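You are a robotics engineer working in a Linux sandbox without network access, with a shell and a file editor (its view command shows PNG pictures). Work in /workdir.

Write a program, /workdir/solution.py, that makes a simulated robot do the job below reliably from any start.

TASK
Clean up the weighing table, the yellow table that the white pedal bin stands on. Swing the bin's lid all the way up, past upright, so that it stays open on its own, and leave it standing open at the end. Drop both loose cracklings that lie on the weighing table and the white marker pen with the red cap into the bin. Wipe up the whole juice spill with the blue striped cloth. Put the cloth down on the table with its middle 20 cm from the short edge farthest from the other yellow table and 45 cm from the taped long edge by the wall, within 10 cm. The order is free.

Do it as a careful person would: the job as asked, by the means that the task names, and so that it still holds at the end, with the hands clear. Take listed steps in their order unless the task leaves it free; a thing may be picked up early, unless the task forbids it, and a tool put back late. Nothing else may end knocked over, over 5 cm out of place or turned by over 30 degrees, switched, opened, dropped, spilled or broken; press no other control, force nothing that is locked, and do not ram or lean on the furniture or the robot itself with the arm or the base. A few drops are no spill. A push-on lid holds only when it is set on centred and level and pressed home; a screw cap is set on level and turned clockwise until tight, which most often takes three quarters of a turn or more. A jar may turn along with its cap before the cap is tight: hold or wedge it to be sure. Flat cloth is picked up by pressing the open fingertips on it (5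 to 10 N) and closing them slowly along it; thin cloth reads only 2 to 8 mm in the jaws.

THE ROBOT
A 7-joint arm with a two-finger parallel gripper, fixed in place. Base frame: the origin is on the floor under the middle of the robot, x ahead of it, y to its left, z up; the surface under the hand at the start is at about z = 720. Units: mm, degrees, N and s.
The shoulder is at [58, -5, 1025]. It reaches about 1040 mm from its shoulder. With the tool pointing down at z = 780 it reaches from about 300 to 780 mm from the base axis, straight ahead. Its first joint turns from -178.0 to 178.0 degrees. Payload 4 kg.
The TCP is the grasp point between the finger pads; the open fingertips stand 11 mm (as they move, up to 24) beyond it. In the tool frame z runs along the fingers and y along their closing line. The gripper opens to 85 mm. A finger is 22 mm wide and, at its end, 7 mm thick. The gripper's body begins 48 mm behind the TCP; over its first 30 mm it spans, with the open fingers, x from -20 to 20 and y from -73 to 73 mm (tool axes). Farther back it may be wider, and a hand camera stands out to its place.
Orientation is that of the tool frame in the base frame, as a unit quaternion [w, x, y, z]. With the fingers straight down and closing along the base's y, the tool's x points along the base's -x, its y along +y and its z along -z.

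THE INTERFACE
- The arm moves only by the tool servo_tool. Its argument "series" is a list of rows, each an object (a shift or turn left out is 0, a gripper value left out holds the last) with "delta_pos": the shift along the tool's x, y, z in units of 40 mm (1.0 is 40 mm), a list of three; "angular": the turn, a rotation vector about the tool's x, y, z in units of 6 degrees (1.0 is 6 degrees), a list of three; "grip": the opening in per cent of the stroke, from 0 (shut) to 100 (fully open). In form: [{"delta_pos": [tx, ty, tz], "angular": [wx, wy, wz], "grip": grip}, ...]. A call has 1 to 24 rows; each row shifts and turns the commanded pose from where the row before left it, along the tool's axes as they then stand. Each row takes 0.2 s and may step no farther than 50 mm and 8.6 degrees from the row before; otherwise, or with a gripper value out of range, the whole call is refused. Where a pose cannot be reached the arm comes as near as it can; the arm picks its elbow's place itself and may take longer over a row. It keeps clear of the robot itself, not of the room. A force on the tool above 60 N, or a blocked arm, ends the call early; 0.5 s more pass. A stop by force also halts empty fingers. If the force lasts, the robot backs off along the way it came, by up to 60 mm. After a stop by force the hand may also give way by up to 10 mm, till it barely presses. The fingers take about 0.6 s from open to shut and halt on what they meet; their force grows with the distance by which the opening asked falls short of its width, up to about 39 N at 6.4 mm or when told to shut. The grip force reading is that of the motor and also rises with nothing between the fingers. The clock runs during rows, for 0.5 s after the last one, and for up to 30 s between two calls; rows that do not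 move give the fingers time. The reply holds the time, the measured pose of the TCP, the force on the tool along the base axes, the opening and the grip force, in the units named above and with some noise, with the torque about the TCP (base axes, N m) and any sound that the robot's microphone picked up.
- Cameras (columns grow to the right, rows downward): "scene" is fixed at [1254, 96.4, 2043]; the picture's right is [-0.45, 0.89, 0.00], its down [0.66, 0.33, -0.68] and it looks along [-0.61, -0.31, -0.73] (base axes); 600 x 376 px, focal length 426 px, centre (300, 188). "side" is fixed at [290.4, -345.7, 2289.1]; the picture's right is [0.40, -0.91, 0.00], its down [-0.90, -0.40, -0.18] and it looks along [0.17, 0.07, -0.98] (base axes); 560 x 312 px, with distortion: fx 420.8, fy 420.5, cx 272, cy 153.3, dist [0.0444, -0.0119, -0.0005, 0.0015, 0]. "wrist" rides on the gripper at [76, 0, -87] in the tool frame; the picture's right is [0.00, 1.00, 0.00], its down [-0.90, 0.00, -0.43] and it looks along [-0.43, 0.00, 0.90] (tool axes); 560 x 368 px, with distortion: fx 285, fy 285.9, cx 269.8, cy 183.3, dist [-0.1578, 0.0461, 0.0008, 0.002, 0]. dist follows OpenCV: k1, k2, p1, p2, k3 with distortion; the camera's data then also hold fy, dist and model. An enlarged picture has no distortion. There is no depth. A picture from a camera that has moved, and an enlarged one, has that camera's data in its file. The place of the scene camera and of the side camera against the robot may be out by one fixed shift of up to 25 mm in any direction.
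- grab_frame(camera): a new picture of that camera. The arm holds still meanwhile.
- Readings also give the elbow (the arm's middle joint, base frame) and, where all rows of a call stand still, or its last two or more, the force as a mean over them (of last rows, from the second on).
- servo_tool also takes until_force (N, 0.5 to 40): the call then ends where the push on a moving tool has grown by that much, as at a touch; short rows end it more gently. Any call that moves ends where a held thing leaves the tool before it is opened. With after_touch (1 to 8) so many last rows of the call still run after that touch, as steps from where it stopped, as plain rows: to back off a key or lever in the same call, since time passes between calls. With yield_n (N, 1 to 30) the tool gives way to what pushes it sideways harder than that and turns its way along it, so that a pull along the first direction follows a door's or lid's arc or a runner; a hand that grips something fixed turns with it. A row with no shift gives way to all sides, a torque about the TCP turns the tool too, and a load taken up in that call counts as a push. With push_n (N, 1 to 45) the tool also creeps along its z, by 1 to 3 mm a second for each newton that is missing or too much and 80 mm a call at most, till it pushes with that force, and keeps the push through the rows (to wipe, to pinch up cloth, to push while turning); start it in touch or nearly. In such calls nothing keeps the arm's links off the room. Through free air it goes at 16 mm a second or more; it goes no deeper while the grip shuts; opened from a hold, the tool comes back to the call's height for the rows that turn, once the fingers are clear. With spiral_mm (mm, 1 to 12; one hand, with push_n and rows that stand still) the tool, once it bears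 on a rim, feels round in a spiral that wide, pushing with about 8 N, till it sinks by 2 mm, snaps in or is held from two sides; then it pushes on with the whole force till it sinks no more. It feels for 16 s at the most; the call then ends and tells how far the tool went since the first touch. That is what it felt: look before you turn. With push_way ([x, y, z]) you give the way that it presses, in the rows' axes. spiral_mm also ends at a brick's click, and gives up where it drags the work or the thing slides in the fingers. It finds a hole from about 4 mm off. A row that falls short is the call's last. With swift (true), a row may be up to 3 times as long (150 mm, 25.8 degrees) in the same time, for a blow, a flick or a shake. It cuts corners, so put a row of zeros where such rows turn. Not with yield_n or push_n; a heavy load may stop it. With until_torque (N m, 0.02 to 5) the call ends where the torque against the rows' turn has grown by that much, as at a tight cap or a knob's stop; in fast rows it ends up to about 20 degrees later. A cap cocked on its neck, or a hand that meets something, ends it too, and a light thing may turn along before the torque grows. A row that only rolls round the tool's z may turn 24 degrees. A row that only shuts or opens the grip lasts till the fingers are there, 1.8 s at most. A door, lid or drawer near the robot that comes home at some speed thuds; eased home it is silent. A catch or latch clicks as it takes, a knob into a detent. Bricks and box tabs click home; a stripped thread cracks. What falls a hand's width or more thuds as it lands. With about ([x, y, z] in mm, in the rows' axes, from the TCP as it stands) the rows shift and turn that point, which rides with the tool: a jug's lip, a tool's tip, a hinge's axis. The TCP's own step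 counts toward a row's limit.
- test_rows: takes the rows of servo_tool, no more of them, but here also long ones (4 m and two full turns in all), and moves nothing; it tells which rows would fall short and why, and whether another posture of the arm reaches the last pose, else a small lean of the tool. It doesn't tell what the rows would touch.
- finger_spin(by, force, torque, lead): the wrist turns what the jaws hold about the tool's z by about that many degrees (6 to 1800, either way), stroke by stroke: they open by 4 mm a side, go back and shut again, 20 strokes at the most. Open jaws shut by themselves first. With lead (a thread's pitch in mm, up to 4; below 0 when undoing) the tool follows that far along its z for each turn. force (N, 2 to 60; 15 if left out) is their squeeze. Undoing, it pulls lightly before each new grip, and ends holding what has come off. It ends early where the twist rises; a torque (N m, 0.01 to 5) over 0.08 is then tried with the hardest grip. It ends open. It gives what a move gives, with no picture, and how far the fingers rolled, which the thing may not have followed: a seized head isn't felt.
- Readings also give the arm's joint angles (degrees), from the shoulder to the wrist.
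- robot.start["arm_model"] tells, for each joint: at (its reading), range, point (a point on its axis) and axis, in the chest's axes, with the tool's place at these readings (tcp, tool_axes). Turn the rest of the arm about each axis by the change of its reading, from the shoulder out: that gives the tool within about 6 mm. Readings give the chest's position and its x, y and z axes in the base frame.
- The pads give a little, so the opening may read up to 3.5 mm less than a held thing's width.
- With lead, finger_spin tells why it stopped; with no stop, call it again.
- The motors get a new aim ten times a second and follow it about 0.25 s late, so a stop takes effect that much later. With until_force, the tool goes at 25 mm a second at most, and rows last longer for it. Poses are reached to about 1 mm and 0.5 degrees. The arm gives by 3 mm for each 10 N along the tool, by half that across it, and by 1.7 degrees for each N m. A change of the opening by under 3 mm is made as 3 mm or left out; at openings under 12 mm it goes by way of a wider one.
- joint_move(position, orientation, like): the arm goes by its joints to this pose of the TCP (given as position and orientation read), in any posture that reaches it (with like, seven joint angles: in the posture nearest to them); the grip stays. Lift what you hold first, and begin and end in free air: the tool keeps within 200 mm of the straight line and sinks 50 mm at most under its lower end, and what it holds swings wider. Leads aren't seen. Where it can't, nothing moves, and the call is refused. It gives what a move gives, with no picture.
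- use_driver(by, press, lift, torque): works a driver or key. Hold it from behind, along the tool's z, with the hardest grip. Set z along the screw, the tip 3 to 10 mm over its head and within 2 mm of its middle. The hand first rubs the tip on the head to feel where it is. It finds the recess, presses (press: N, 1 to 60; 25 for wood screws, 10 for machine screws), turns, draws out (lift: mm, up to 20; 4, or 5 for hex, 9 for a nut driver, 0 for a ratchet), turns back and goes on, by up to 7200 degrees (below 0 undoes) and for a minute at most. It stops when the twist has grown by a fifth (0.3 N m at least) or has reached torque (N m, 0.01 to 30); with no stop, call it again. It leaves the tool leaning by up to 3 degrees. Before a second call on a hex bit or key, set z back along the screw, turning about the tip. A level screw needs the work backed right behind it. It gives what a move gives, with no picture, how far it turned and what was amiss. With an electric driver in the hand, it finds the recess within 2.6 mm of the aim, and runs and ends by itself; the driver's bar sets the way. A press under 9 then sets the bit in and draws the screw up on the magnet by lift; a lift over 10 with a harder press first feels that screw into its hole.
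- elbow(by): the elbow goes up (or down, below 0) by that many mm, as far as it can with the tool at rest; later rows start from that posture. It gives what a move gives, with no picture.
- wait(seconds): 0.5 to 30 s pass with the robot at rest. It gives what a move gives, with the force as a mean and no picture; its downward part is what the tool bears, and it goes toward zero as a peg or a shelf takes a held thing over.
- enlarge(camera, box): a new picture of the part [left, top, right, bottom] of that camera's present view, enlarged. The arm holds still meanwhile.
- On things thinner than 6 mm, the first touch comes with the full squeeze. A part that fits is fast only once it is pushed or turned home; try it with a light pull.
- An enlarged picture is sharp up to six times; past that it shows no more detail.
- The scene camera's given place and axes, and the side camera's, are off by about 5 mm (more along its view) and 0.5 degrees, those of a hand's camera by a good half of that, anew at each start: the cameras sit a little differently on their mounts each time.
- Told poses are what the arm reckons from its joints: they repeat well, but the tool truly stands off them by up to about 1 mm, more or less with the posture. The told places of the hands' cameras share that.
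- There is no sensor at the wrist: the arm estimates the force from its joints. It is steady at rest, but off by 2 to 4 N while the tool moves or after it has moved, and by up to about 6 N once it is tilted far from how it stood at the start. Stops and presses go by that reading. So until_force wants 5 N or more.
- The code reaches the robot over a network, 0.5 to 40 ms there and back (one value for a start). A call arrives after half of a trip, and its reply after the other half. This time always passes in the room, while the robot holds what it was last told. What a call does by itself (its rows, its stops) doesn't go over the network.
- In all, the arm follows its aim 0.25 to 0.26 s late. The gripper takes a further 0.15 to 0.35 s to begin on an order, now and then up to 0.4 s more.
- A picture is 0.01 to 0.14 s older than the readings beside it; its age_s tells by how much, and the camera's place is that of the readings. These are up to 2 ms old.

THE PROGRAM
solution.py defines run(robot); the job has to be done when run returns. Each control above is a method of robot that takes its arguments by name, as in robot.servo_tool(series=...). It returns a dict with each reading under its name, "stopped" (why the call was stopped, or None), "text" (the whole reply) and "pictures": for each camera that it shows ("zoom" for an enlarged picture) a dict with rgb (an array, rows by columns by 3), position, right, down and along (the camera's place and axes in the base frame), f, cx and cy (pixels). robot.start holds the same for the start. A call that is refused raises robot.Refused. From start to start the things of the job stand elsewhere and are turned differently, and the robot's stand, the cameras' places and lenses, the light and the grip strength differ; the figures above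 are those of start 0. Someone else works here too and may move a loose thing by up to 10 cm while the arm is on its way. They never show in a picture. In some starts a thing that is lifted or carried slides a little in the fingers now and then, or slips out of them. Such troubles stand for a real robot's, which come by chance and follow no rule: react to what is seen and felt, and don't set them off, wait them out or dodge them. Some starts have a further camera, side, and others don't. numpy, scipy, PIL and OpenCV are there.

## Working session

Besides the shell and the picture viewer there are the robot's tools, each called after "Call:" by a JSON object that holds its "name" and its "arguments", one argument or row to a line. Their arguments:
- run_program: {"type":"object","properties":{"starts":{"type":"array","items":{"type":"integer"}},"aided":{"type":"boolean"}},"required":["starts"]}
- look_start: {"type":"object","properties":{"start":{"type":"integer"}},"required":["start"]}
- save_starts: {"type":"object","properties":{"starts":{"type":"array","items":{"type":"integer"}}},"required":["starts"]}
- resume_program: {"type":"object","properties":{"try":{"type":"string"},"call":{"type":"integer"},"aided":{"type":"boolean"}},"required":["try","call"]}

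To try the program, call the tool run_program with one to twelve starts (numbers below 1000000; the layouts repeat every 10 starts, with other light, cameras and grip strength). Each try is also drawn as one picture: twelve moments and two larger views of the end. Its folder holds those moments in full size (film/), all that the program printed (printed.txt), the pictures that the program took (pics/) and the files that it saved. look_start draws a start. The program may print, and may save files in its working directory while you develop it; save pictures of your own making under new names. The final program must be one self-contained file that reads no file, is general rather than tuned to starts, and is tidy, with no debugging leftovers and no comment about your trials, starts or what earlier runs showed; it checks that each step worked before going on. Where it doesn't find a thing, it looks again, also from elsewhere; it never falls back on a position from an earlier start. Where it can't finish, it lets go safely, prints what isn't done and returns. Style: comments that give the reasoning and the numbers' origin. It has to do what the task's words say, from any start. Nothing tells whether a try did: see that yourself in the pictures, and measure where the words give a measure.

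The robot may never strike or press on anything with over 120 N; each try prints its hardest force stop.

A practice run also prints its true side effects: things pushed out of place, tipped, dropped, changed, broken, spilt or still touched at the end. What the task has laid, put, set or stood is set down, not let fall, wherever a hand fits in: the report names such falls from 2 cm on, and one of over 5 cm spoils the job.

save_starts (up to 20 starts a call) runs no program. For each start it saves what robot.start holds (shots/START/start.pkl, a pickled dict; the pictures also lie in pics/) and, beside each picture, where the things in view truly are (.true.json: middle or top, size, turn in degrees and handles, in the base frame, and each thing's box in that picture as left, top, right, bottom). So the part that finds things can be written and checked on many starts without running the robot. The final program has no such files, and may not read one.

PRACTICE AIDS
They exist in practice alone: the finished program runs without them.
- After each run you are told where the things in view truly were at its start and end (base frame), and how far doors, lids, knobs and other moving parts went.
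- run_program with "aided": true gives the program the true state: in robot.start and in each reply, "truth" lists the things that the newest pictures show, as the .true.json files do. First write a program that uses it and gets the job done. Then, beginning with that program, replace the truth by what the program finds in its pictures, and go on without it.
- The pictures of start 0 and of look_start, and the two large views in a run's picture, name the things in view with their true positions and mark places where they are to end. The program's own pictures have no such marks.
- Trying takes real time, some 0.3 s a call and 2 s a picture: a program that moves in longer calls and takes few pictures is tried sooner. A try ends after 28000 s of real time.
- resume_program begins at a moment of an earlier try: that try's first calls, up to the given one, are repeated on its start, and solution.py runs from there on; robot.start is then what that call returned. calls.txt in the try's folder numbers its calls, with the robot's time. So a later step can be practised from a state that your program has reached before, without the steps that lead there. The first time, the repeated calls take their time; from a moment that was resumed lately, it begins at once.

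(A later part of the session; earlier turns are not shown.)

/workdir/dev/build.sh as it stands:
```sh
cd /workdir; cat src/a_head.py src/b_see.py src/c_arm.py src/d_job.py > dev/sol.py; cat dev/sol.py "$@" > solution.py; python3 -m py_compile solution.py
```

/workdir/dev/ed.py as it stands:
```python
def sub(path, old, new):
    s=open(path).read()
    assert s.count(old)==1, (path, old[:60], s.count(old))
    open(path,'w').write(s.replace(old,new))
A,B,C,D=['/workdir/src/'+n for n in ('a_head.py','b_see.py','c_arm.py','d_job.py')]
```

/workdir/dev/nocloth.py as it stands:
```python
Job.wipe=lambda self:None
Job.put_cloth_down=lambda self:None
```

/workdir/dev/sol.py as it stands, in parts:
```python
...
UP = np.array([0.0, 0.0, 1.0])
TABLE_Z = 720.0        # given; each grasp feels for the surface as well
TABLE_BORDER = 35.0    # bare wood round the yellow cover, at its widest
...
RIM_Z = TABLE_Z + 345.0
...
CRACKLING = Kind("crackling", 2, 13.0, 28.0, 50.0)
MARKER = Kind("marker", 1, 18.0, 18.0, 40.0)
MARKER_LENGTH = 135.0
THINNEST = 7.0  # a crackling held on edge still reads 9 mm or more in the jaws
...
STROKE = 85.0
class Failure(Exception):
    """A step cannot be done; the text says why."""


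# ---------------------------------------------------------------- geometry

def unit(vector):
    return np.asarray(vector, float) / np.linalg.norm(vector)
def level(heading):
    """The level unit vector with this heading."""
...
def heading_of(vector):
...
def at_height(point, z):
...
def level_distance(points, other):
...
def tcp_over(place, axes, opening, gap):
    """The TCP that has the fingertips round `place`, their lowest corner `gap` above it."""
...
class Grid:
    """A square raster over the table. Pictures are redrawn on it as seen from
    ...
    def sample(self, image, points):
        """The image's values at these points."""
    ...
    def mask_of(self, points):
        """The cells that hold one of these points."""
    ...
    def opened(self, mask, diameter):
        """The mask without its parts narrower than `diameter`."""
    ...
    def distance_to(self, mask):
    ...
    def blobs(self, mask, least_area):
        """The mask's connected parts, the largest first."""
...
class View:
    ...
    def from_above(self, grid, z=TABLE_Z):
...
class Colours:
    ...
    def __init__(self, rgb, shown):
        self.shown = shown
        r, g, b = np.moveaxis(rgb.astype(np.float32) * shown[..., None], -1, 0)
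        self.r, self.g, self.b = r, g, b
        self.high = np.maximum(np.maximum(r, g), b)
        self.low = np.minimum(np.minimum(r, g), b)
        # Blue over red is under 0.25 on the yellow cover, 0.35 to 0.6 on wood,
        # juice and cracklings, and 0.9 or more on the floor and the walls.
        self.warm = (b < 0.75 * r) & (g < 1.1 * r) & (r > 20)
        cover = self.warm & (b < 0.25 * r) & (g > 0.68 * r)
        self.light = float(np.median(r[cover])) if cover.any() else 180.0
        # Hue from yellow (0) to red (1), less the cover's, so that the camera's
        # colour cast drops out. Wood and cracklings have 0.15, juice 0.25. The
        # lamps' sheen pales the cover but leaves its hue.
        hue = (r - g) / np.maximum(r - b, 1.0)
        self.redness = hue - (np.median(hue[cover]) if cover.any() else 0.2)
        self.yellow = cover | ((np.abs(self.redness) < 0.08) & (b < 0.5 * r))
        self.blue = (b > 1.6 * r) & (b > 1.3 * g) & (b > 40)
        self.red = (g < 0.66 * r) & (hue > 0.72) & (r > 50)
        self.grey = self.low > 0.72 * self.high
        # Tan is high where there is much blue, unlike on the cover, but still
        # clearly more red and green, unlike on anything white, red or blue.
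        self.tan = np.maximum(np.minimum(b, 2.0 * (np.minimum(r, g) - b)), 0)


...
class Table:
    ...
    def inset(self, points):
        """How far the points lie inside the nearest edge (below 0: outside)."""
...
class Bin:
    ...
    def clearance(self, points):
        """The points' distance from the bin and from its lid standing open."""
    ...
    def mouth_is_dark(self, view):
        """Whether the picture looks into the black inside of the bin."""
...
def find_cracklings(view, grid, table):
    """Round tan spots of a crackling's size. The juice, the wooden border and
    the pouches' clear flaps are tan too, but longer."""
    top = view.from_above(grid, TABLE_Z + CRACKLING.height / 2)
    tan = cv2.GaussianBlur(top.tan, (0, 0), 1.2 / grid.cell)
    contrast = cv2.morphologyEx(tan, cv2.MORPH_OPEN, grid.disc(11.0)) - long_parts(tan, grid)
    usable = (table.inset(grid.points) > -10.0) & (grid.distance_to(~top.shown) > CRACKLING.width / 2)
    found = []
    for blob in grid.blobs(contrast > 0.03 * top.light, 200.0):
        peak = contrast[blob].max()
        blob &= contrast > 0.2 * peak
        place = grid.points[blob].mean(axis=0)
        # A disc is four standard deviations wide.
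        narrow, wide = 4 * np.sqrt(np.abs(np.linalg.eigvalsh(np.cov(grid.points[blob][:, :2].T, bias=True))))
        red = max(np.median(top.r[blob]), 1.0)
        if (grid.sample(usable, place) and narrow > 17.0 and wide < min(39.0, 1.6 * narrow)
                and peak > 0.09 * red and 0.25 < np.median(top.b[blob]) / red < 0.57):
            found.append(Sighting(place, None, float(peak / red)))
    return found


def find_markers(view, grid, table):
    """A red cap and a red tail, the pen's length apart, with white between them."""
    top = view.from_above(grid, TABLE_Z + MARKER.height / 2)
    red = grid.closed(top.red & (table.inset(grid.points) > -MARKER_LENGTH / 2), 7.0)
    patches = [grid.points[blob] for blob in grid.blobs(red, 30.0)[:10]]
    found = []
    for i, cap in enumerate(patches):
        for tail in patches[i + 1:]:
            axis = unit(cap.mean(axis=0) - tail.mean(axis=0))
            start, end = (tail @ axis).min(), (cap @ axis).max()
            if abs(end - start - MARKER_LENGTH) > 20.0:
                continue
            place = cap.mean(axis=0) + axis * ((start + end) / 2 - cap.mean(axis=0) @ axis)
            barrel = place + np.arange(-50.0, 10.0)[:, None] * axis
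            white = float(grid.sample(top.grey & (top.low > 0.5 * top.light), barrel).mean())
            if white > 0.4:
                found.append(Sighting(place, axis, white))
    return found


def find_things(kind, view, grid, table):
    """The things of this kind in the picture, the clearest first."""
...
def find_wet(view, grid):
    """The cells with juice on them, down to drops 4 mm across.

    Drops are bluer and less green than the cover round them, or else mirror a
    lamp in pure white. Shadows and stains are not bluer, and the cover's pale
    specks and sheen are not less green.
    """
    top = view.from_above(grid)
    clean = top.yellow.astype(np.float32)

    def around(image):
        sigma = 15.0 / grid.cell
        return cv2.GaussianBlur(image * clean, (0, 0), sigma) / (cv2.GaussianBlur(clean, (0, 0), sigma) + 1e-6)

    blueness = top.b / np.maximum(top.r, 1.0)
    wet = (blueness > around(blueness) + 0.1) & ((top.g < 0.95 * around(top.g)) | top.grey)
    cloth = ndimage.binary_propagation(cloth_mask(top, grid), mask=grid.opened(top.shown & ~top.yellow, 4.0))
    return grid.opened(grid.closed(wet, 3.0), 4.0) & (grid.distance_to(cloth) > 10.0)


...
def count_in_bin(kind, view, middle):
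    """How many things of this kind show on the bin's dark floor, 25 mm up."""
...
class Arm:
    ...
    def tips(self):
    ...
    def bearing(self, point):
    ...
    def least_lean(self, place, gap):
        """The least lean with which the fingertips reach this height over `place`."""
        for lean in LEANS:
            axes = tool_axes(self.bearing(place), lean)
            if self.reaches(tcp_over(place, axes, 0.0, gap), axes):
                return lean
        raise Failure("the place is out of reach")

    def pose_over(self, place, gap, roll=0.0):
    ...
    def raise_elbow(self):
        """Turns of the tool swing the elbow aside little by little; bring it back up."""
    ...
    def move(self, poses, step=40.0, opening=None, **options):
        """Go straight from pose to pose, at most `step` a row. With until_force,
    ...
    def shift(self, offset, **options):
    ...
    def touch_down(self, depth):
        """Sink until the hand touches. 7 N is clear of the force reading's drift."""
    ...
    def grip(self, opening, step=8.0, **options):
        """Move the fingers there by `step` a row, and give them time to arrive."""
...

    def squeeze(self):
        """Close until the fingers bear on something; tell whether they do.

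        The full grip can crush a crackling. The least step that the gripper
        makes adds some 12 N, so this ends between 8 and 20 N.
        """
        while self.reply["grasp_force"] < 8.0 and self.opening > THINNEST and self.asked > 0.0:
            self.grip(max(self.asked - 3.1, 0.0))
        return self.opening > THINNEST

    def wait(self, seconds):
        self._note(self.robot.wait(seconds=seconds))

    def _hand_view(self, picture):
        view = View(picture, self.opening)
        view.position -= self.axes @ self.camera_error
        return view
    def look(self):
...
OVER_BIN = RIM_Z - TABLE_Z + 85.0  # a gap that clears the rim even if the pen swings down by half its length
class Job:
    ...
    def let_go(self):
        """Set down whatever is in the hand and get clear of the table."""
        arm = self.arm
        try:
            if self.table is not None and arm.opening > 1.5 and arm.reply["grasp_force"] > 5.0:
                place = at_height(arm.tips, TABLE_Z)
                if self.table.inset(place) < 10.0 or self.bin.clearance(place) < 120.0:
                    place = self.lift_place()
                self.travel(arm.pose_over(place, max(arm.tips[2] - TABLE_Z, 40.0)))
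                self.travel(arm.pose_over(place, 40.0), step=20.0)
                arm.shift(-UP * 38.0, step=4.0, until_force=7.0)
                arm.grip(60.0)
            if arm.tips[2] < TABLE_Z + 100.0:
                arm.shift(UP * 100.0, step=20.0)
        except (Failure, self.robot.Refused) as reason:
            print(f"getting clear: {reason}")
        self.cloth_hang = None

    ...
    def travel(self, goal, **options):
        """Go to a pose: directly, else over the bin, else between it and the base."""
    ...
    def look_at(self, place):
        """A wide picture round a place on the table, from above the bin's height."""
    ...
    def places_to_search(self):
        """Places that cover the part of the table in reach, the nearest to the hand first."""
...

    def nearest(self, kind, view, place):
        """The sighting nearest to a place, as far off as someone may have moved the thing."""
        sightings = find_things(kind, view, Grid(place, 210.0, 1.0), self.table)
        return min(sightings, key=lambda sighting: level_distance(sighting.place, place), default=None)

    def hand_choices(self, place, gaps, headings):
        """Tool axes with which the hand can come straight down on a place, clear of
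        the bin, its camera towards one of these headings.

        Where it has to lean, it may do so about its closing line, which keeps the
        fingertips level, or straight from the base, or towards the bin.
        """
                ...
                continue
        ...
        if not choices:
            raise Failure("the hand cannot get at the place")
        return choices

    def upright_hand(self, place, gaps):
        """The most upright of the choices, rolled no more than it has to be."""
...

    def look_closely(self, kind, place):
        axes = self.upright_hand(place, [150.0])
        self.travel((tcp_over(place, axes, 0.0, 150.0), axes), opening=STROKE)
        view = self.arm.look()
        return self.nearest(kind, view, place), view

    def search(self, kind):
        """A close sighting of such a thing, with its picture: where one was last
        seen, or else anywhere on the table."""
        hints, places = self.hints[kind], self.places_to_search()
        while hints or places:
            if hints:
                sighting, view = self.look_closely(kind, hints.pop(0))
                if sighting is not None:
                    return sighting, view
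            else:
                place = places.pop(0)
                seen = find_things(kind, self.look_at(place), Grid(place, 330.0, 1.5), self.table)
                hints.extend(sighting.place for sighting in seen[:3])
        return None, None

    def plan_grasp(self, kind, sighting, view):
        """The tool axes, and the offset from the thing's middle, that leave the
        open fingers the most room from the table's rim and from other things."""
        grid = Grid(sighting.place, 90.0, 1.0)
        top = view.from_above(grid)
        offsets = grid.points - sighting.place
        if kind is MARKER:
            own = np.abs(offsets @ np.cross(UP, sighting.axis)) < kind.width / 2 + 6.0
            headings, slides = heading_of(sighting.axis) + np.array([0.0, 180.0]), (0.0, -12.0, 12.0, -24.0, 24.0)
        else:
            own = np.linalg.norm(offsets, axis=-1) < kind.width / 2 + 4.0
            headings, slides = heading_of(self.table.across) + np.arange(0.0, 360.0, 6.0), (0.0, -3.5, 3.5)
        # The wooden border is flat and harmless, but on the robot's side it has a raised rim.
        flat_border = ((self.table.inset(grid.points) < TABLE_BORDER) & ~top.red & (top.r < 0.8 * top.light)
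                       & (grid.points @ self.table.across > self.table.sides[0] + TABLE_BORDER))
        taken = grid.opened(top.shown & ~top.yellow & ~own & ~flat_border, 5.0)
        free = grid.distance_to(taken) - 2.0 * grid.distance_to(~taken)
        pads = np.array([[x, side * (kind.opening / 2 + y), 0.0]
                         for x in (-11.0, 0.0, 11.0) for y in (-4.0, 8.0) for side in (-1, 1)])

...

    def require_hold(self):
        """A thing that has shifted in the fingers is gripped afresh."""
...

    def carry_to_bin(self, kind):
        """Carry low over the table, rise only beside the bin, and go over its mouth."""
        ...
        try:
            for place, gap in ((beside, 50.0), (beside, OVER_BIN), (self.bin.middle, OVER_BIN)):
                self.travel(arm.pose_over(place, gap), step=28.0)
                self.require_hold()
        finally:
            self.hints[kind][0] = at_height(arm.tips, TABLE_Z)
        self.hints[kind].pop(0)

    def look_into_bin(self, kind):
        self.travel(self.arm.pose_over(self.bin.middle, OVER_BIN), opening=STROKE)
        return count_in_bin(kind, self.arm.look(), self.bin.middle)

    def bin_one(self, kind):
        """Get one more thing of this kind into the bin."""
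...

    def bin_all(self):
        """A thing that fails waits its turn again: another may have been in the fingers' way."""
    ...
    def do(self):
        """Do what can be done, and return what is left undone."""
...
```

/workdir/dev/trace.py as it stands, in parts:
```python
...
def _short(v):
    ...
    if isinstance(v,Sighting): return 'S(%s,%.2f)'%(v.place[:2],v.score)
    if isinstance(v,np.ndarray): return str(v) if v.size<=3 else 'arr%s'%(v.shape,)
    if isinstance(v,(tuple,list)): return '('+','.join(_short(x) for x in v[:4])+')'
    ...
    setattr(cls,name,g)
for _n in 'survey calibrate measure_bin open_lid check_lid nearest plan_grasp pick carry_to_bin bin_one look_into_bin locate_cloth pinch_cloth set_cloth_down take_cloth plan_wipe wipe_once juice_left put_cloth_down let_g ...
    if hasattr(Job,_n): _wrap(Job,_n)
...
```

View /workdir/pics/s.png

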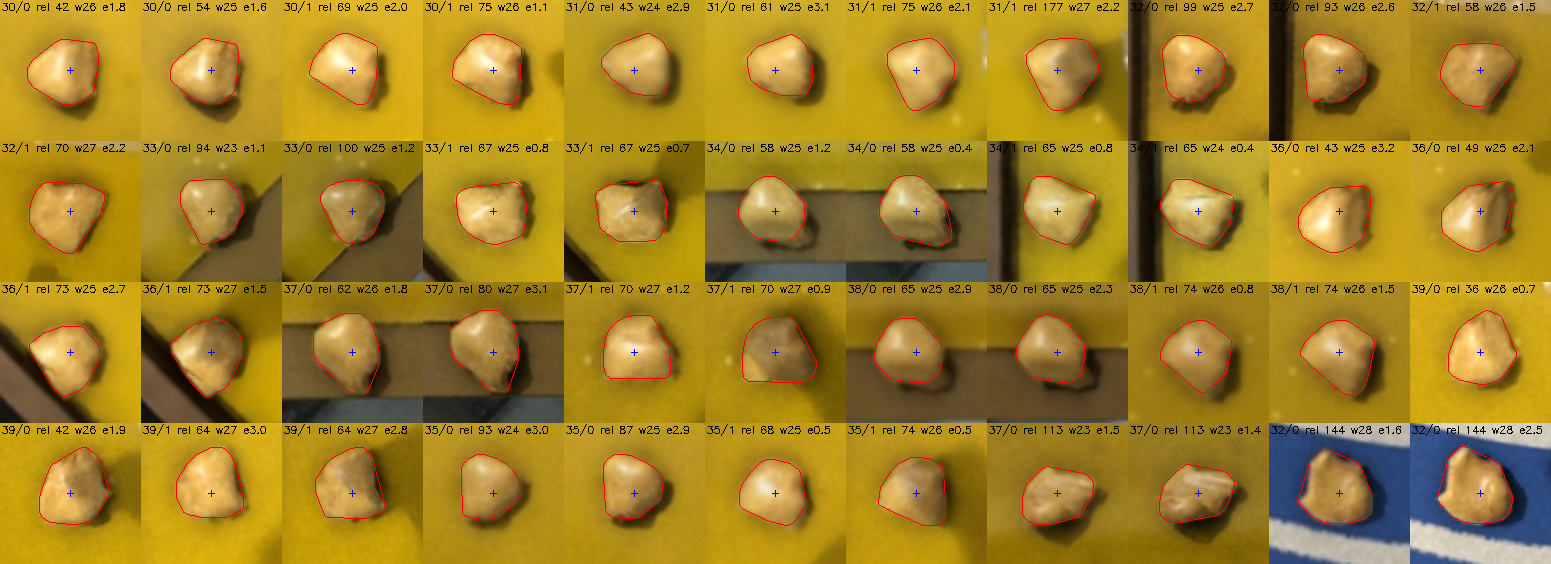

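```bash
cd /workdir && python3 - <<'EOF'
exec(open('dev/ed.py').read())
sub(B,'''narrow > 17.0 and wide < min(39.0, 1.6 * narrow)''','''narrow > 15.0 and wide < min(39.0, 1.9 * narrow)''')
sub(B,'''def find_markers(''','''def crackling_outline(view, place):
    """The points that a crackling seen from close by covers, its shaded side included."""
    grid = Grid(place, 32.0, 0.5)
    top = view.from_above(grid, TABLE_Z + CRACKLING.height / 2)
    radius = level_distance(grid.points, place)
    mask = np.select([radius < 6.0, radius < CRACKLING.width / 2 + 1.0, radius < CRACKLING.width / 2 + 9.0],
                     [cv2.GC_FGD, cv2.GC_PR_FGD, cv2.GC_PR_BGD], cv2.GC_BGD).astype(np.uint8)
    cover = top.yellow & (mask == cv2.GC_BGD)
    if cover.any():  # its shadow has the cover's hue
        mask[(mask != cv2.GC_FGD) & (top.blueness < np.median(top.blueness[cover]) + 0.07)
             & (top.redness < 0.06)] = cv2.GC_BGD
    cv2.grabCut(np.dstack([top.r, top.g, top.b]).astype(np.uint8), mask, None, None, None, 3, cv2.GC_INIT_WITH_MASK)
    inside = np.isin(mask, (cv2.GC_FGD, cv2.GC_PR_FGD))
    return grid.points[grid.blobs(grid.opened(inside, 3.0), 0.0)[0]]


def marker_outline(sighting):
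    along, beside = np.meshgrid(np.linspace(-0.5, 0.5, 200) * MARKER_LENGTH, np.linspace(-0.5, 0.5, 30) * MARKER.width)
    return sighting.place + np.outer(along, sighting.axis) + np.outer(beside, np.cross(UP, sighting.axis))


def find_markers(''')
sub(B,'''    blueness = top.b / np.maximum(top.r, 1.0)
    wet = (blueness > around(blueness) + 0.1)''','''    wet = (top.blueness > around(top.blueness) + 0.1)''')
sub(A,'''        self.warm = (b < 0.75 * r)''','''        self.blueness = b / np.maximum(r, 1.0)
        self.warm = (b < 0.75 * r)''')
sub(A,'''    """A step cannot be done; the text says why."""
''','''    """A step cannot be done; the text says why."""


class OutOfReach(Failure):
    """The hand cannot get to a place."""
''')
sub(C,'''raise Failure("the place is out of reach")''','''raise OutOfReach("the place is out of reach")''')
sub(D,'''raise Failure("the hand cannot get at the place")''','''raise OutOfReach("the hand cannot get at the place")''')
s=open(C).read()
i=s.index('    def squeeze'); j=s.index('    def wait')
s=s[:i]+'''    def squeeze(self):
        """Close until the fingers bear on something; tell whether they do.

        The full grip can crush a crackling. Each step, a little over the least
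        that the gripper makes, adds some 12 N. The motor's force can be high for
        a moment as the fingers land, so they must also stand short of their aim.
        """
        while self.opening > THINNEST and self.asked > 0.0 and (
                self.reply["grasp_force"] < 8.0 or self.opening - self.asked < 2.5):
            before = self.opening
            self.grip(max(self.asked - 3.3, 0.0))
            if self.opening > before + 0.5:  # they are on their way round by a wider opening
                self.wait(1.5)
        return self.opening > THINNEST

'''+s[j:]
open(C,'w').write(s)
s=open(D).read()
i=s.index('    def nearest'); j=s.index('    def hand_choices')
s=s[:i]+s[j:]
i=s.index('    def look_closely'); j=s.index('    def require_hold')
s=s[:i]+'''    def look_closely(self, kind, place):
        """The thing of this kind nearest to a place, as far off as someone may have
        moved it: the picture, the thing's long axis and the points that it covers."""
        try:
            axes = self.upright_hand(place, [150.0])
        except OutOfReach:
            return None
        self.travel((tcp_over(place, axes, 0.0, 150.0), axes), opening=STROKE)
        view = self.arm.look()
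        for sighting in sorted(find_things(kind, view, Grid(place, 210.0, 1.0), self.table),
                               key=lambda sighting: level_distance(sighting.place, place)):
            if kind is MARKER:
                return view, sighting.axis, marker_outline(sighting)
            outline = crackling_outline(view, sighting.place)
            widths = [np.ptp(outline @ level(heading)) for heading in range(0, 180, 15)]
            if min(widths) > CRACKLING.width - 11.0 and max(widths) < CRACKLING.width + 12.0:
                return view, None, outline
        return None

    def search(self, kind):
        """Look closely where such a thing was last seen, or else all over the table."""
        hints, places = self.hints[kind], self.places_to_search()
        while hints or places:
            if hints:
                place = hints.pop(0)
                found = self.look_closely(kind, place)
                if found and level_distance(found[2].mean(axis=0), place) > 40.0:  # too oblique to measure
                    found = self.look_closely(kind, found[2].mean(axis=0))
                if found:
                    return found
            else:
                place = places.pop(0)
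                seen = find_things(kind, self.look_at(place), Grid(place, 330.0, 1.5), self.table)
                hints.extend(sighting.place for sighting in seen[:3])
        return None

    def plan_grasp(self, kind, view, axis, outline):
        """The tool axes and the place for the fingers that leave them the most room
        from the table's rim and from other things, and give the surest hold."""
        middle = outline.mean(axis=0)
        grid = Grid(middle, 90.0, 1.0)
        top = view.from_above(grid)
        if kind is MARKER:
            headings, slides = heading_of(axis) + np.array([0.0, 180.0]), (0.0, -12.0, 12.0, -24.0, 24.0)
        else:
            headings, slides = heading_of(self.table.across) + np.arange(0.0, 360.0, 6.0), (0.0, -3.0, 3.0)
        own = grid.distance_to(grid.mask_of(outline)) < 6.0
        # The wooden border is flat and harmless, but on the robot's side it has a raised rim.
        flat_border = ((self.table.inset(grid.points) < TABLE_BORDER) & ~top.red & (top.r < 0.8 * top.light)
                       & (grid.points @ self.table.across > self.table.sides[0] + TABLE_BORDER))
        taken = grid.opened(top.shown & ~top.yellow & ~own & ~flat_border, 5.0)
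        free = grid.distance_to(taken) - 2.0 * np.minimum(grid.distance_to(~taken), 8.0)
        pads = np.array([[x, side * (kind.opening / 2 + y), 0.0]
                         for x in (-11.0, 0.0, 11.0) for y in (-2.0, 8.0) for side in (-1, 1)])

        def merit(choice):
            axes, offset = choice
            room = np.minimum(grid.sample(free, middle + offset + pads @ axes.T), 7.0)
            # A pad that ends high above the table misses the thing's widest part,
            # and a crackling gripped from corner to corner rolls out.
            pad_height = 11.0 * abs(axes[2, 0]) + kind.opening * abs(axes[2, 1])
            width = np.mean([np.ptp(outline @ level(heading_of(axes[:, 1]) + skew)) for skew in (-10.0, 0.0, 10.0)])
            facing_out = axes[:, 0] @ level(self.arm.bearing(middle))
            return (room.min() + room.mean() - pad_height - 1.5 * width + 0.5 * facing_out
                    - 0.2 * np.linalg.norm(offset))

        axes, offset = max(((axes, level(heading_of(axes[:, 0])) * slide)
                            for axes in self.hand_choices(middle, [0.0, 60.0], headings) for slide in slides),
                           key=merit)
        return axes, middle + offset

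    def pick(self, kind, view, axis, outline):
        arm = self.arm
        axes, place = self.plan_grasp(kind, view, axis, outline)
        self.hints[kind].insert(0, place)
        self.travel((tcp_over(place, axes, 0.0, 70.0), axes))
        arm.move([(tcp_over(place, axes, kind.opening, kind.height + 8.0), axes)], step=15.0, opening=kind.opening)
        # A last look, in case someone has moved it meanwhile.
        grid = Grid(place, 80.0, 1.0)
        top = arm.look().from_above(grid, TABLE_Z + kind.height / 2)
        own = grid.mask_of(outline) & top.shown
        if (own & top.yellow).sum() > 0.6 * own.sum():
            raise Failure("it is no longer where it was seen")
        arm.touch_down(kind.height + 18.0)
        # The cloth and the pouches are 3 mm thick; more means that a finger sits on something.
        surface = arm.position[2] - tcp_over(place, axes, arm.opening, 0.0)[2]
        if surface > 6.0:
            raise Failure("a finger came down on top of something")
        # The tips reach farther as they close. They are to end right on the bare
        # table, but clear of a cloth or pouch, which they might nip.
        around = (level_distance(grid.points, place) < kind.opening) & top.shown & ~own
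        bare = (around & top.warm).sum() > 0.6 * around.sum()
        arm.move([(tcp_over(place, axes, kind.width - 3.0, 0.0 if bare else surface + 0.3), axes)])
        arm.grip(kind.width + 4.0)
        if not arm.squeeze():
            arm.grip(kind.opening)
            raise Failure("the fingers did not close on it")
        arm.shift(UP * 45.0, step=12.0)
        self.require_hold()

'''+s[j:]
i=s.index('    def bin_one'); j=s.index('    def bin_all')
s=s[:i]+'''    def drop_in(self, kind):
        arm = self.arm
        if not self.bin.mouth_is_dark(arm.look()):
            raise Failure("the bin's open mouth is not under the hand")
        above = (arm.position, arm.axes)
        arm.shift(UP * (RIM_Z - 10.0 - arm.tips[2]), step=25.0)
        arm.grip(65.0, step=20.0)
        heard = "thud" in arm.reply["text"]
        arm.move([above], opening=STROKE)
        if not heard and not self.one_more_in_bin(kind):
            raise Failure("it was neither heard to land nor seen in the bin")

    def bin_one(self, kind):
        """Get one more thing of this kind into the bin."""
        hints = self.hints[kind]
        if hints and self.bin.clearance(hints[0]) < 30.0 and self.one_more_in_bin(kind):
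            hints.pop(0)  # it slipped out of the fingers over the mouth
        elif found := self.search(kind):
            self.pick(kind, *found)
            try:
                self.carry_to_bin()
                self.drop_in(kind)
            finally:
                hints[0] = at_height(self.arm.tips, TABLE_Z)
            hints.pop(0)
        elif not self.one_more_in_bin(kind):
            raise Failure("it was found neither on the table nor in the bin")
        self.binned[kind] += 1

'''+s[j:]
open(D,'w').write(s)
sub(D,'''    def carry_to_bin(self, kind):''','''    def carry_to_bin(self):''')
sub(D,'''        try:
            for place, gap in ((beside, 50.0), (beside, OVER_BIN), (self.bin.middle, OVER_BIN)):
                self.travel(arm.pose_over(place, gap), step=28.0)
                self.require_hold()
        finally:
            self.hints[kind][0] = at_height(arm.tips, TABLE_Z)
        self.hints[kind].pop(0)

    def look_into_bin(self, kind):
        self.travel(self.arm.pose_over(self.bin.middle, OVER_BIN), opening=STROKE)
        return count_in_bin(kind, self.arm.look(), self.bin.middle)
''','''        for place, gap in ((beside, 50.0), (beside, OVER_BIN), (self.bin.middle, OVER_BIN)):
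            self.travel(arm.pose_over(place, gap), step=28.0)
            self.require_hold()

    def one_more_in_bin(self, kind):
        self.travel(self.arm.pose_over(self.bin.middle, OVER_BIN), opening=STROKE)
        return count_in_bin(kind, self.arm.look(), self.bin.middle) > self.binned[kind]
''')
sub(D,'''        arm = self.arm
        arm.raise_elbow()
        start''','''        arm = self.arm
        if arm.reply["grasp_force"] < 5.0:
            arm.raise_elbow()
        start''')
sub('dev/trace.py',"nearest plan_grasp pick carry_to_bin bin_one look_into_bin","look_closely plan_grasp pick carry_to_bin bin_one one_more_in_bin")
sub('dev/trace.py',"else 'arr%s'%(v.shape,)","else ('h%.0f'%heading_of(v[:,0]) if v.shape==(3,3) else 'pts%d%s'%(len(v),v.mean(0)) if v.ndim==2 and v.shape[1]==3 else 'arr')")
EOF
sh dev/build.sh dev/trace.py dev/nocloth.py
```

```text
(no output)
```

Call:
{"name": "run_program", "arguments": {
  "starts": [32,35,37,39,24,26,28,23]
}}

```text
start 32: the program ran to its end; ended at 247 s after 140 calls; force stops 0; side effects: dish cloth was laid on the spill, not wiped over it; picture: runs/015_start32/film.png
truly, at the start (base frame, mm): pedal bin lid middle [549.0, -469.0, 1083.0], turned to -0.0 degrees (shut 0.0, open 94.0); pork crackling middle [306.0, 132.0, 727.0], turned 3.0 degrees; pedal bin middle [550.0, -470.0, 892.0], turned -135.0 degrees; pork crackling middle [390.0, -109.0, 726.0], turned -170.0 degrees; marker pen middle [390.0, 170.0, 729.0], turned -180.0 degrees; dish cloth middle [649.0, -49.0, 721.0], its own corners [[825.0, -185.0, 721.0], [785.0, 116.0, 721.0], [483.0, 81.0, 721.0], [523.0, -219.0, 721.0]], 100% lying open; weighing table top [680.0, -300.0, 720.0], turned 90.0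 degrees
truly, at the end (base frame, mm): pedal bin lid middle [655.0, -575.0, 1194.0], turned to 94.0 degrees (shut 0.0, open 94.0); pork crackling middle [618.0, -535.0, 749.0], turned -65.0 degrees; pedal bin middle [550.0, -470.0, 892.0], turned -135.0 degrees; pork crackling middle [526.0, -405.0, 750.0], turned 168.0 degrees; marker pen middle [554.0, -474.0, 753.0], turned 135.0 degrees; dish cloth middle [649.0, -49.0, 721.0], its own corners [[825.0, -185.0, 721.0], [785.0, 116.0, 721.0], [483.0, 81.0, 721.0], [523.0, -219.0, 721.0]], 100% lying open; weighing table top [680.0, -300.0, 720.0], turned 90.0 degrees
truly, parts that move: pedal bin lid turns from 0 (shut) to 94 (open) degrees: -0 at the start, -0 to 94 on the way, 94 at the end; pedal turns from 0 (shut) to 6 (open) degrees: -0 at the start, -0 to -0 on the way, -0 at the end; kitchen scale power button slides from 0 (shut) to 2 (open) mm: -0 at the start, -0 to -0 on the way, -0 at the end; kitchen scale tare button slides from 0 (shut) to 2 (open) mm: -0 at the start, -0 to -0 on the way, -0 at the end
crackling: stopped in row 18: the held thing left the tool; the commanded pose is now the measured one
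crackling: stopped in row 9: the held thing left the tool; the commanded pose is now the measured one
Done.

start 35: the program ran to its end; ended at 198 s after 113 calls; force stops 0; side effects: dish cloth was laid on the spill, not wiped over it; picture: runs/015_start35/film.png
truly, at the start (base frame, mm): pedal bin lid middle [499.0, -469.0, 1083.0], turned to -0.0 degrees (shut 0.0, open 94.0); pork crackling middle [304.0, 79.0, 727.0], turned 3.0 degrees; pedal bin middle [500.0, -470.0, 892.0], turned -135.0 degrees; pork crackling middle [276.0, -207.0, 726.0], turned -88.0 degrees; marker pen middle [340.0, 170.0, 729.0], turned -180.0 degrees; dish cloth middle [599.0, -49.0, 721.0], its own corners [[775.0, -185.0, 721.0], [735.0, 116.0, 721.0], [433.0, 81.0, 721.0], [473.0, -219.0, 721.0]], 100% lying open; weighing table top [630.0, -300.0, 720.0], turned 90.0 degrees
truly, at the end (base frame, mm): pedal bin lid middle [605.0, -575.0, 1194.0], turned to 94.0 degrees (shut 0.0, open 94.0); pork crackling middle [470.0, -510.0, 750.0], turned 127.0 degrees; pedal bin middle [500.0, -470.0, 892.0], turned -135.0 degrees; pork crackling middle [449.0, -555.0, 749.0], turned 58.0 degrees; marker pen middle [503.0, -472.0, 753.0], turned 132.0 degrees; dish cloth middle [599.0, -49.0, 721.0], its own corners [[774.0, -185.0, 721.0], [735.0, 116.0, 721.0], [433.0, 82.0, 721.0], [472.0, -218.0, 721.0]], 100% lying open; weighing table top [630.0, -300.0, 720.0], turned 90.0 degrees
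truly, parts that move: pedal bin lid turns from 0 (shut) to 94 (open) degrees: -0 at the start, -0 to 94 on the way, 94 at the end; pedal turns from 0 (shut) to 6 (open) degrees: -0 at the start, -0 to -0 on the way, -0 at the end
crackling: stopped in row 15: the held thing left the tool; the commanded pose is now the measured one
Done.

start 37: the program ran to its end; ended at 217 s after 124 calls; force stops 0; side effects: none; picture: runs/015_start37/film.png
truly, at the start (base frame, mm): pedal bin lid middle [499.0, -469.0, 1083.0], turned to -0.0 degrees (shut 0.0, open 94.0); pork crackling middle [353.0, 233.0, 727.0], turned -46.0 degrees; pedal bin middle [500.0, -470.0, 892.0], turned -135.0 degrees; pork crackling middle [275.0, -283.0, 726.0], turned -110.0 degrees; marker pen middle [340.0, 170.0, 729.0], turned -180.0 degrees; dish cloth middle [599.0, -49.0, 721.0], its own corners [[775.0, -185.0, 721.0], [735.0, 116.0, 721.0], [433.0, 81.0, 721.0], [473.0, -219.0, 721.0]], 100% lying open; weighing table top [630.0, -300.0, 720.0], turned 90.0 degrees
truly, at the end (base frame, mm): pedal bin lid middle [605.0, -575.0, 1194.0], turned to 94.0 degrees (shut 0.0, open 94.0); pork crackling middle [423.0, -501.0, 750.0], turned 46.0 degrees; pedal bin middle [500.0, -470.0, 892.0], turned -135.0 degrees; pork crackling middle [503.0, -552.0, 749.0], turned -66.0 degrees; marker pen middle [506.0, -474.0, 753.0], turned 132.0 degrees; dish cloth middle [599.0, -49.0, 721.0], its own corners [[775.0, -185.0, 721.0], [735.0, 116.0, 721.0], [433.0, 81.0, 721.0], [473.0, -219.0, 721.0]], 100% lying open; weighing table top [630.0, -300.0, 720.0], turned 90.0 degrees
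truly, parts that move: pedal bin lid turns from 0 (shut) to 94 (open) degrees: -0 at the start, -0 to 94 on the way, 94 at the end; pedal turns from 0 (shut) to 6 (open) degrees: -0 at the start, -0 to -0 on the way, -0 at the end
crackling: stopped in row 18: the held thing left the tool; the commanded pose is now the measured one
marker: stopped in row 6: the held thing left the tool; the commanded pose is now the measured one
Done.

start 39: the program ran to its end; ended at 177 s after 96 calls; force stops 0; side effects: none; picture: runs/015_start39/film.png
truly, at the start (base frame, mm): pedal bin lid middle [499.0, -469.0, 1083.0], turned to -0.0 degrees (shut 0.0, open 94.0); pork crackling middle [285.0, -117.0, 727.0], turned 162.0 degrees; pedal bin middle [500.0, -470.0, 892.0], turned -135.0 degrees; pork crackling middle [275.0, -186.0, 726.0], turned 142.0 degrees; marker pen middle [340.0, 170.0, 729.0], turned -180.0 degrees; dish cloth middle [599.0, -49.0, 721.0], its own corners [[775.0, -185.0, 721.0], [735.0, 116.0, 721.0], [433.0, 81.0, 721.0], [473.0, -219.0, 721.0]], 100% lying open; weighing table top [630.0, -300.0, 720.0], turned 90.0 degrees
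truly, at the end (base frame, mm): pedal bin lid middle [605.0, -575.0, 1194.0], turned to 94.0 degrees (shut 0.0, open 94.0); pork crackling middle [468.0, -532.0, 750.0], turned 64.0 degrees; pedal bin middle [500.0, -470.0, 892.0], turned -135.0 degrees; pork crackling middle [486.0, -447.0, 750.0], turned -157.0 degrees; marker pen middle [480.0, -511.0, 754.0], turned 174.0 degrees; dish cloth middle [599.0, -49.0, 721.0], its own corners [[775.0, -185.0, 721.0], [735.0, 116.0, 721.0], [433.0, 81.0, 721.0], [473.0, -219.0, 721.0]], 100% lying open; weighing table top [630.0, -300.0, 720.0], turned 90.0 degrees
truly, parts that move: pedal bin lid turns from 0 (shut) to 94 (open) degrees: -0 at the start, -0 to 94 on the way, 94 at the end; pedal turns from 0 (shut) to 6 (open) degrees: -0 at the start, -0 to -0 on the way, -0 at the end
Done.

start 24: the program ran to its end; ended at 175 s after 96 calls; force stops 0; side effects: none; picture: runs/015_start24/film.png
truly, at the start (base frame, mm): pedal bin lid middle [549.0, -469.0, 1083.0], turned to -0.0 degrees (shut 0.0, open 94.0); pork crackling middle [377.0, 231.0, 727.0], turned -80.0 degrees; pedal bin middle [550.0, -470.0, 892.0], turned -135.0 degrees; pork crackling middle [306.0, -204.0, 726.0], turned 89.0 degrees; marker pen middle [390.0, 170.0, 729.0], turned -180.0 degrees; dish cloth middle [649.0, -49.0, 721.0], its own corners [[825.0, -185.0, 721.0], [785.0, 116.0, 721.0], [483.0, 81.0, 721.0], [523.0, -219.0, 721.0]], 100% lying open; weighing table top [680.0, -300.0, 720.0], turned 90.0 degrees
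truly, at the end (base frame, mm): pedal bin lid middle [655.0, -575.0, 1194.0], turned to 94.0 degrees (shut 0.0, open 94.0); pork crackling middle [511.0, -465.0, 751.0], turned 116.0 degrees; pedal bin middle [550.0, -470.0, 892.0], turned -135.0 degrees; pork crackling middle [470.0, -482.0, 750.0], turned 40.0 degrees; marker pen middle [559.0, -477.0, 753.0], turned 137.0 degrees; dish cloth middle [649.0, -49.0, 721.0], its own corners [[825.0, -185.0, 721.0], [785.0, 116.0, 721.0], [483.0, 81.0, 721.0], [523.0, -219.0, 721.0]], 100% lying open; weighing table top [680.0, -300.0, 720.0], turned 90.0 degrees
truly, parts that move: pedal bin lid turns from 0 (shut) to 94 (open) degrees: -0 at the start, -0 to 94 on the way, 94 at the end; pedal turns from 0 (shut) to 6 (open) degrees: -0 at the start, -0 to -0 on the way, -0 at the end
Done.

start 26: the program ran to its end; ended at 171 s after 95 calls; force stops 0; side effects: none; picture: runs/015_start26/film.png
truly, at the start (base frame, mm): pedal bin lid middle [21.0, -685.0, 1083.0], turned to -0.0 degrees (shut 0.0, open 94.0); pork crackling middle [316.0, -232.0, 727.0], turned -167.0 degrees; pedal bin middle [21.0, -686.0, 892.0], turned -180.0 degrees; pork crackling middle [140.0, -211.0, 726.0], turned -53.0 degrees; marker pen middle [361.0, -120.0, 729.0], turned 135.0 degrees; dish cloth middle [389.0, -458.0, 721.0], its own corners [[417.0, -678.0, 721.0], [602.0, -438.0, 721.0], [364.0, -249.0, 721.0], [180.0, -489.0, 721.0]], 100% lying open; weighing table top [233.0, -658.0, 720.0], turned 45.0 degrees
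truly, at the end (base frame, mm): pedal bin lid middle [21.0, -834.0, 1194.0], turned to 94.0 degrees (shut 0.0, open 94.0); pork crackling middle [-75.0, -686.0, 749.0], turned 21.0 degrees; pedal bin middle [21.0, -686.0, 892.0], turned 180.0 degrees; pork crackling middle [-60.0, -719.0, 750.0], turned -133.0 degrees; marker pen middle [29.0, -695.0, 752.0], turned 90.0 degrees; dish cloth middle [389.0, -458.0, 721.0], its own corners [[417.0, -678.0, 721.0], [602.0, -438.0, 721.0], [364.0, -249.0, 721.0], [180.0, -489.0, 721.0]], 100% lying open; weighing table top [233.0, -658.0, 720.0], turned 45.0 degrees
truly, parts that move: pedal bin lid turns from 0 (shut) to 94 (open) degrees: -0 at the start, -0 to 94 on the way, 94 at the end; pedal turns from 0 (shut) to 6 (open) degrees: -0 at the start, -0 to -0 on the way, -0 at the end
Done.

start 28: the program ran to its end; ended at 179 s after 104 calls; force stops 0; side effects: none; picture: runs/015_start28/film.png
truly, at the start (base frame, mm): pedal bin lid middle [549.0, -469.0, 1083.0], turned to -0.0 degrees (shut 0.0, open 94.0); pork crackling middle [470.0, 224.0, 727.0], turned -79.0 degrees; pedal bin middle [550.0, -470.0, 892.0], turned -135.0 degrees; pork crackling middle [416.0, 81.0, 726.0], turned -70.0 degrees; marker pen middle [390.0, 170.0, 729.0], turned -180.0 degrees; dish cloth middle [649.0, -49.0, 721.0], its own corners [[825.0, -185.0, 721.0], [785.0, 116.0, 721.0], [483.0, 81.0, 721.0], [523.0, -219.0, 721.0]], 100% lying open; weighing table top [680.0, -300.0, 720.0], turned 90.0 degrees
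truly, at the end (base frame, mm): pedal bin lid middle [655.0, -575.0, 1194.0], turned to 94.0 degrees (shut 0.0, open 94.0); pork crackling middle [467.0, -519.0, 751.0], turned -163.0 degrees; pedal bin middle [550.0, -470.0, 892.0], turned -135.0 degrees; pork crackling middle [604.0, -444.0, 750.0], turned -132.0 degrees; marker pen middle [558.0, -479.0, 754.0], turned 137.0 degrees; dish cloth middle [649.0, -49.0, 721.0], its own corners [[825.0, -185.0, 721.0], [785.0, 116.0, 721.0], [483.0, 81.0, 721.0], [523.0, -219.0, 721.0]], 100% lying open; weighing table top [680.0, -300.0, 720.0], turned 90.0 degrees
truly, parts that move: pedal bin lid turns from 0 (shut) to 94 (open) degrees: -0 at the start, -0 to 94 on the way, 94 at the end; pedal turns from 0 (shut) to 6 (open) degrees: -0 at the start, -0 to -0 on the way, -0 at the end
marker: it is no longer where it was seen
Done.

start 23: the program ran to its end; ended at 199 s after 111 calls; force stops 0; side effects: dish cloth was laid on the spill, not wiped over it; picture: runs/015_start23/film.png
truly, at the start (base frame, mm): pedal bin lid middle [21.0, -685.0, 1083.0], turned to -0.0 degrees (shut 0.0, open 94.0); pork crackling middle [346.0, -46.0, 727.0], turned -20.0 degrees; pedal bin middle [21.0, -686.0, 892.0], turned -180.0 degrees; pork crackling middle [150.0, -229.0, 726.0], turned 61.0 degrees; marker pen middle [361.0, -120.0, 729.0], turned 135.0 degrees; dish cloth middle [389.0, -458.0, 721.0], its own corners [[417.0, -678.0, 721.0], [602.0, -438.0, 721.0], [364.0, -249.0, 721.0], [180.0, -489.0, 721.0]], 100% lying open; weighing table top [233.0, -658.0, 720.0], turned 45.0 degrees
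truly, at the end (base frame, mm): pedal bin lid middle [21.0, -834.0, 1194.0], turned to 94.0 degrees (shut 0.0, open 94.0); pork crackling middle [-21.0, -782.0, 750.0], turned -113.0 degrees; pedal bin middle [21.0, -686.0, 892.0], turned 180.0 degrees; pork crackling middle [-2.0, -673.0, 750.0], turned -133.0 degrees; marker pen middle [25.0, -690.0, 753.0], turned 86.0 degrees; dish cloth middle [389.0, -458.0, 721.0], its own corners [[417.0, -679.0, 721.0], [601.0, -438.0, 721.0], [363.0, -249.0, 721.0], [180.0, -490.0, 721.0]], 100% lying open; weighing table top [233.0, -658.0, 720.0], turned 45.0 degrees
truly, parts that move: pedal bin lid turns from 0 (shut) to 94 (open) degrees: -0 at the start, -0 to 94 on the way, 94 at the end; pedal turns from 0 (shut) to 6 (open) degrees: -0 at the start, -0 to -0 on the way, -0 at the end
crackling: stopped in row 15: the held thing left the tool; the commanded pose is now the measured one
Done.
```

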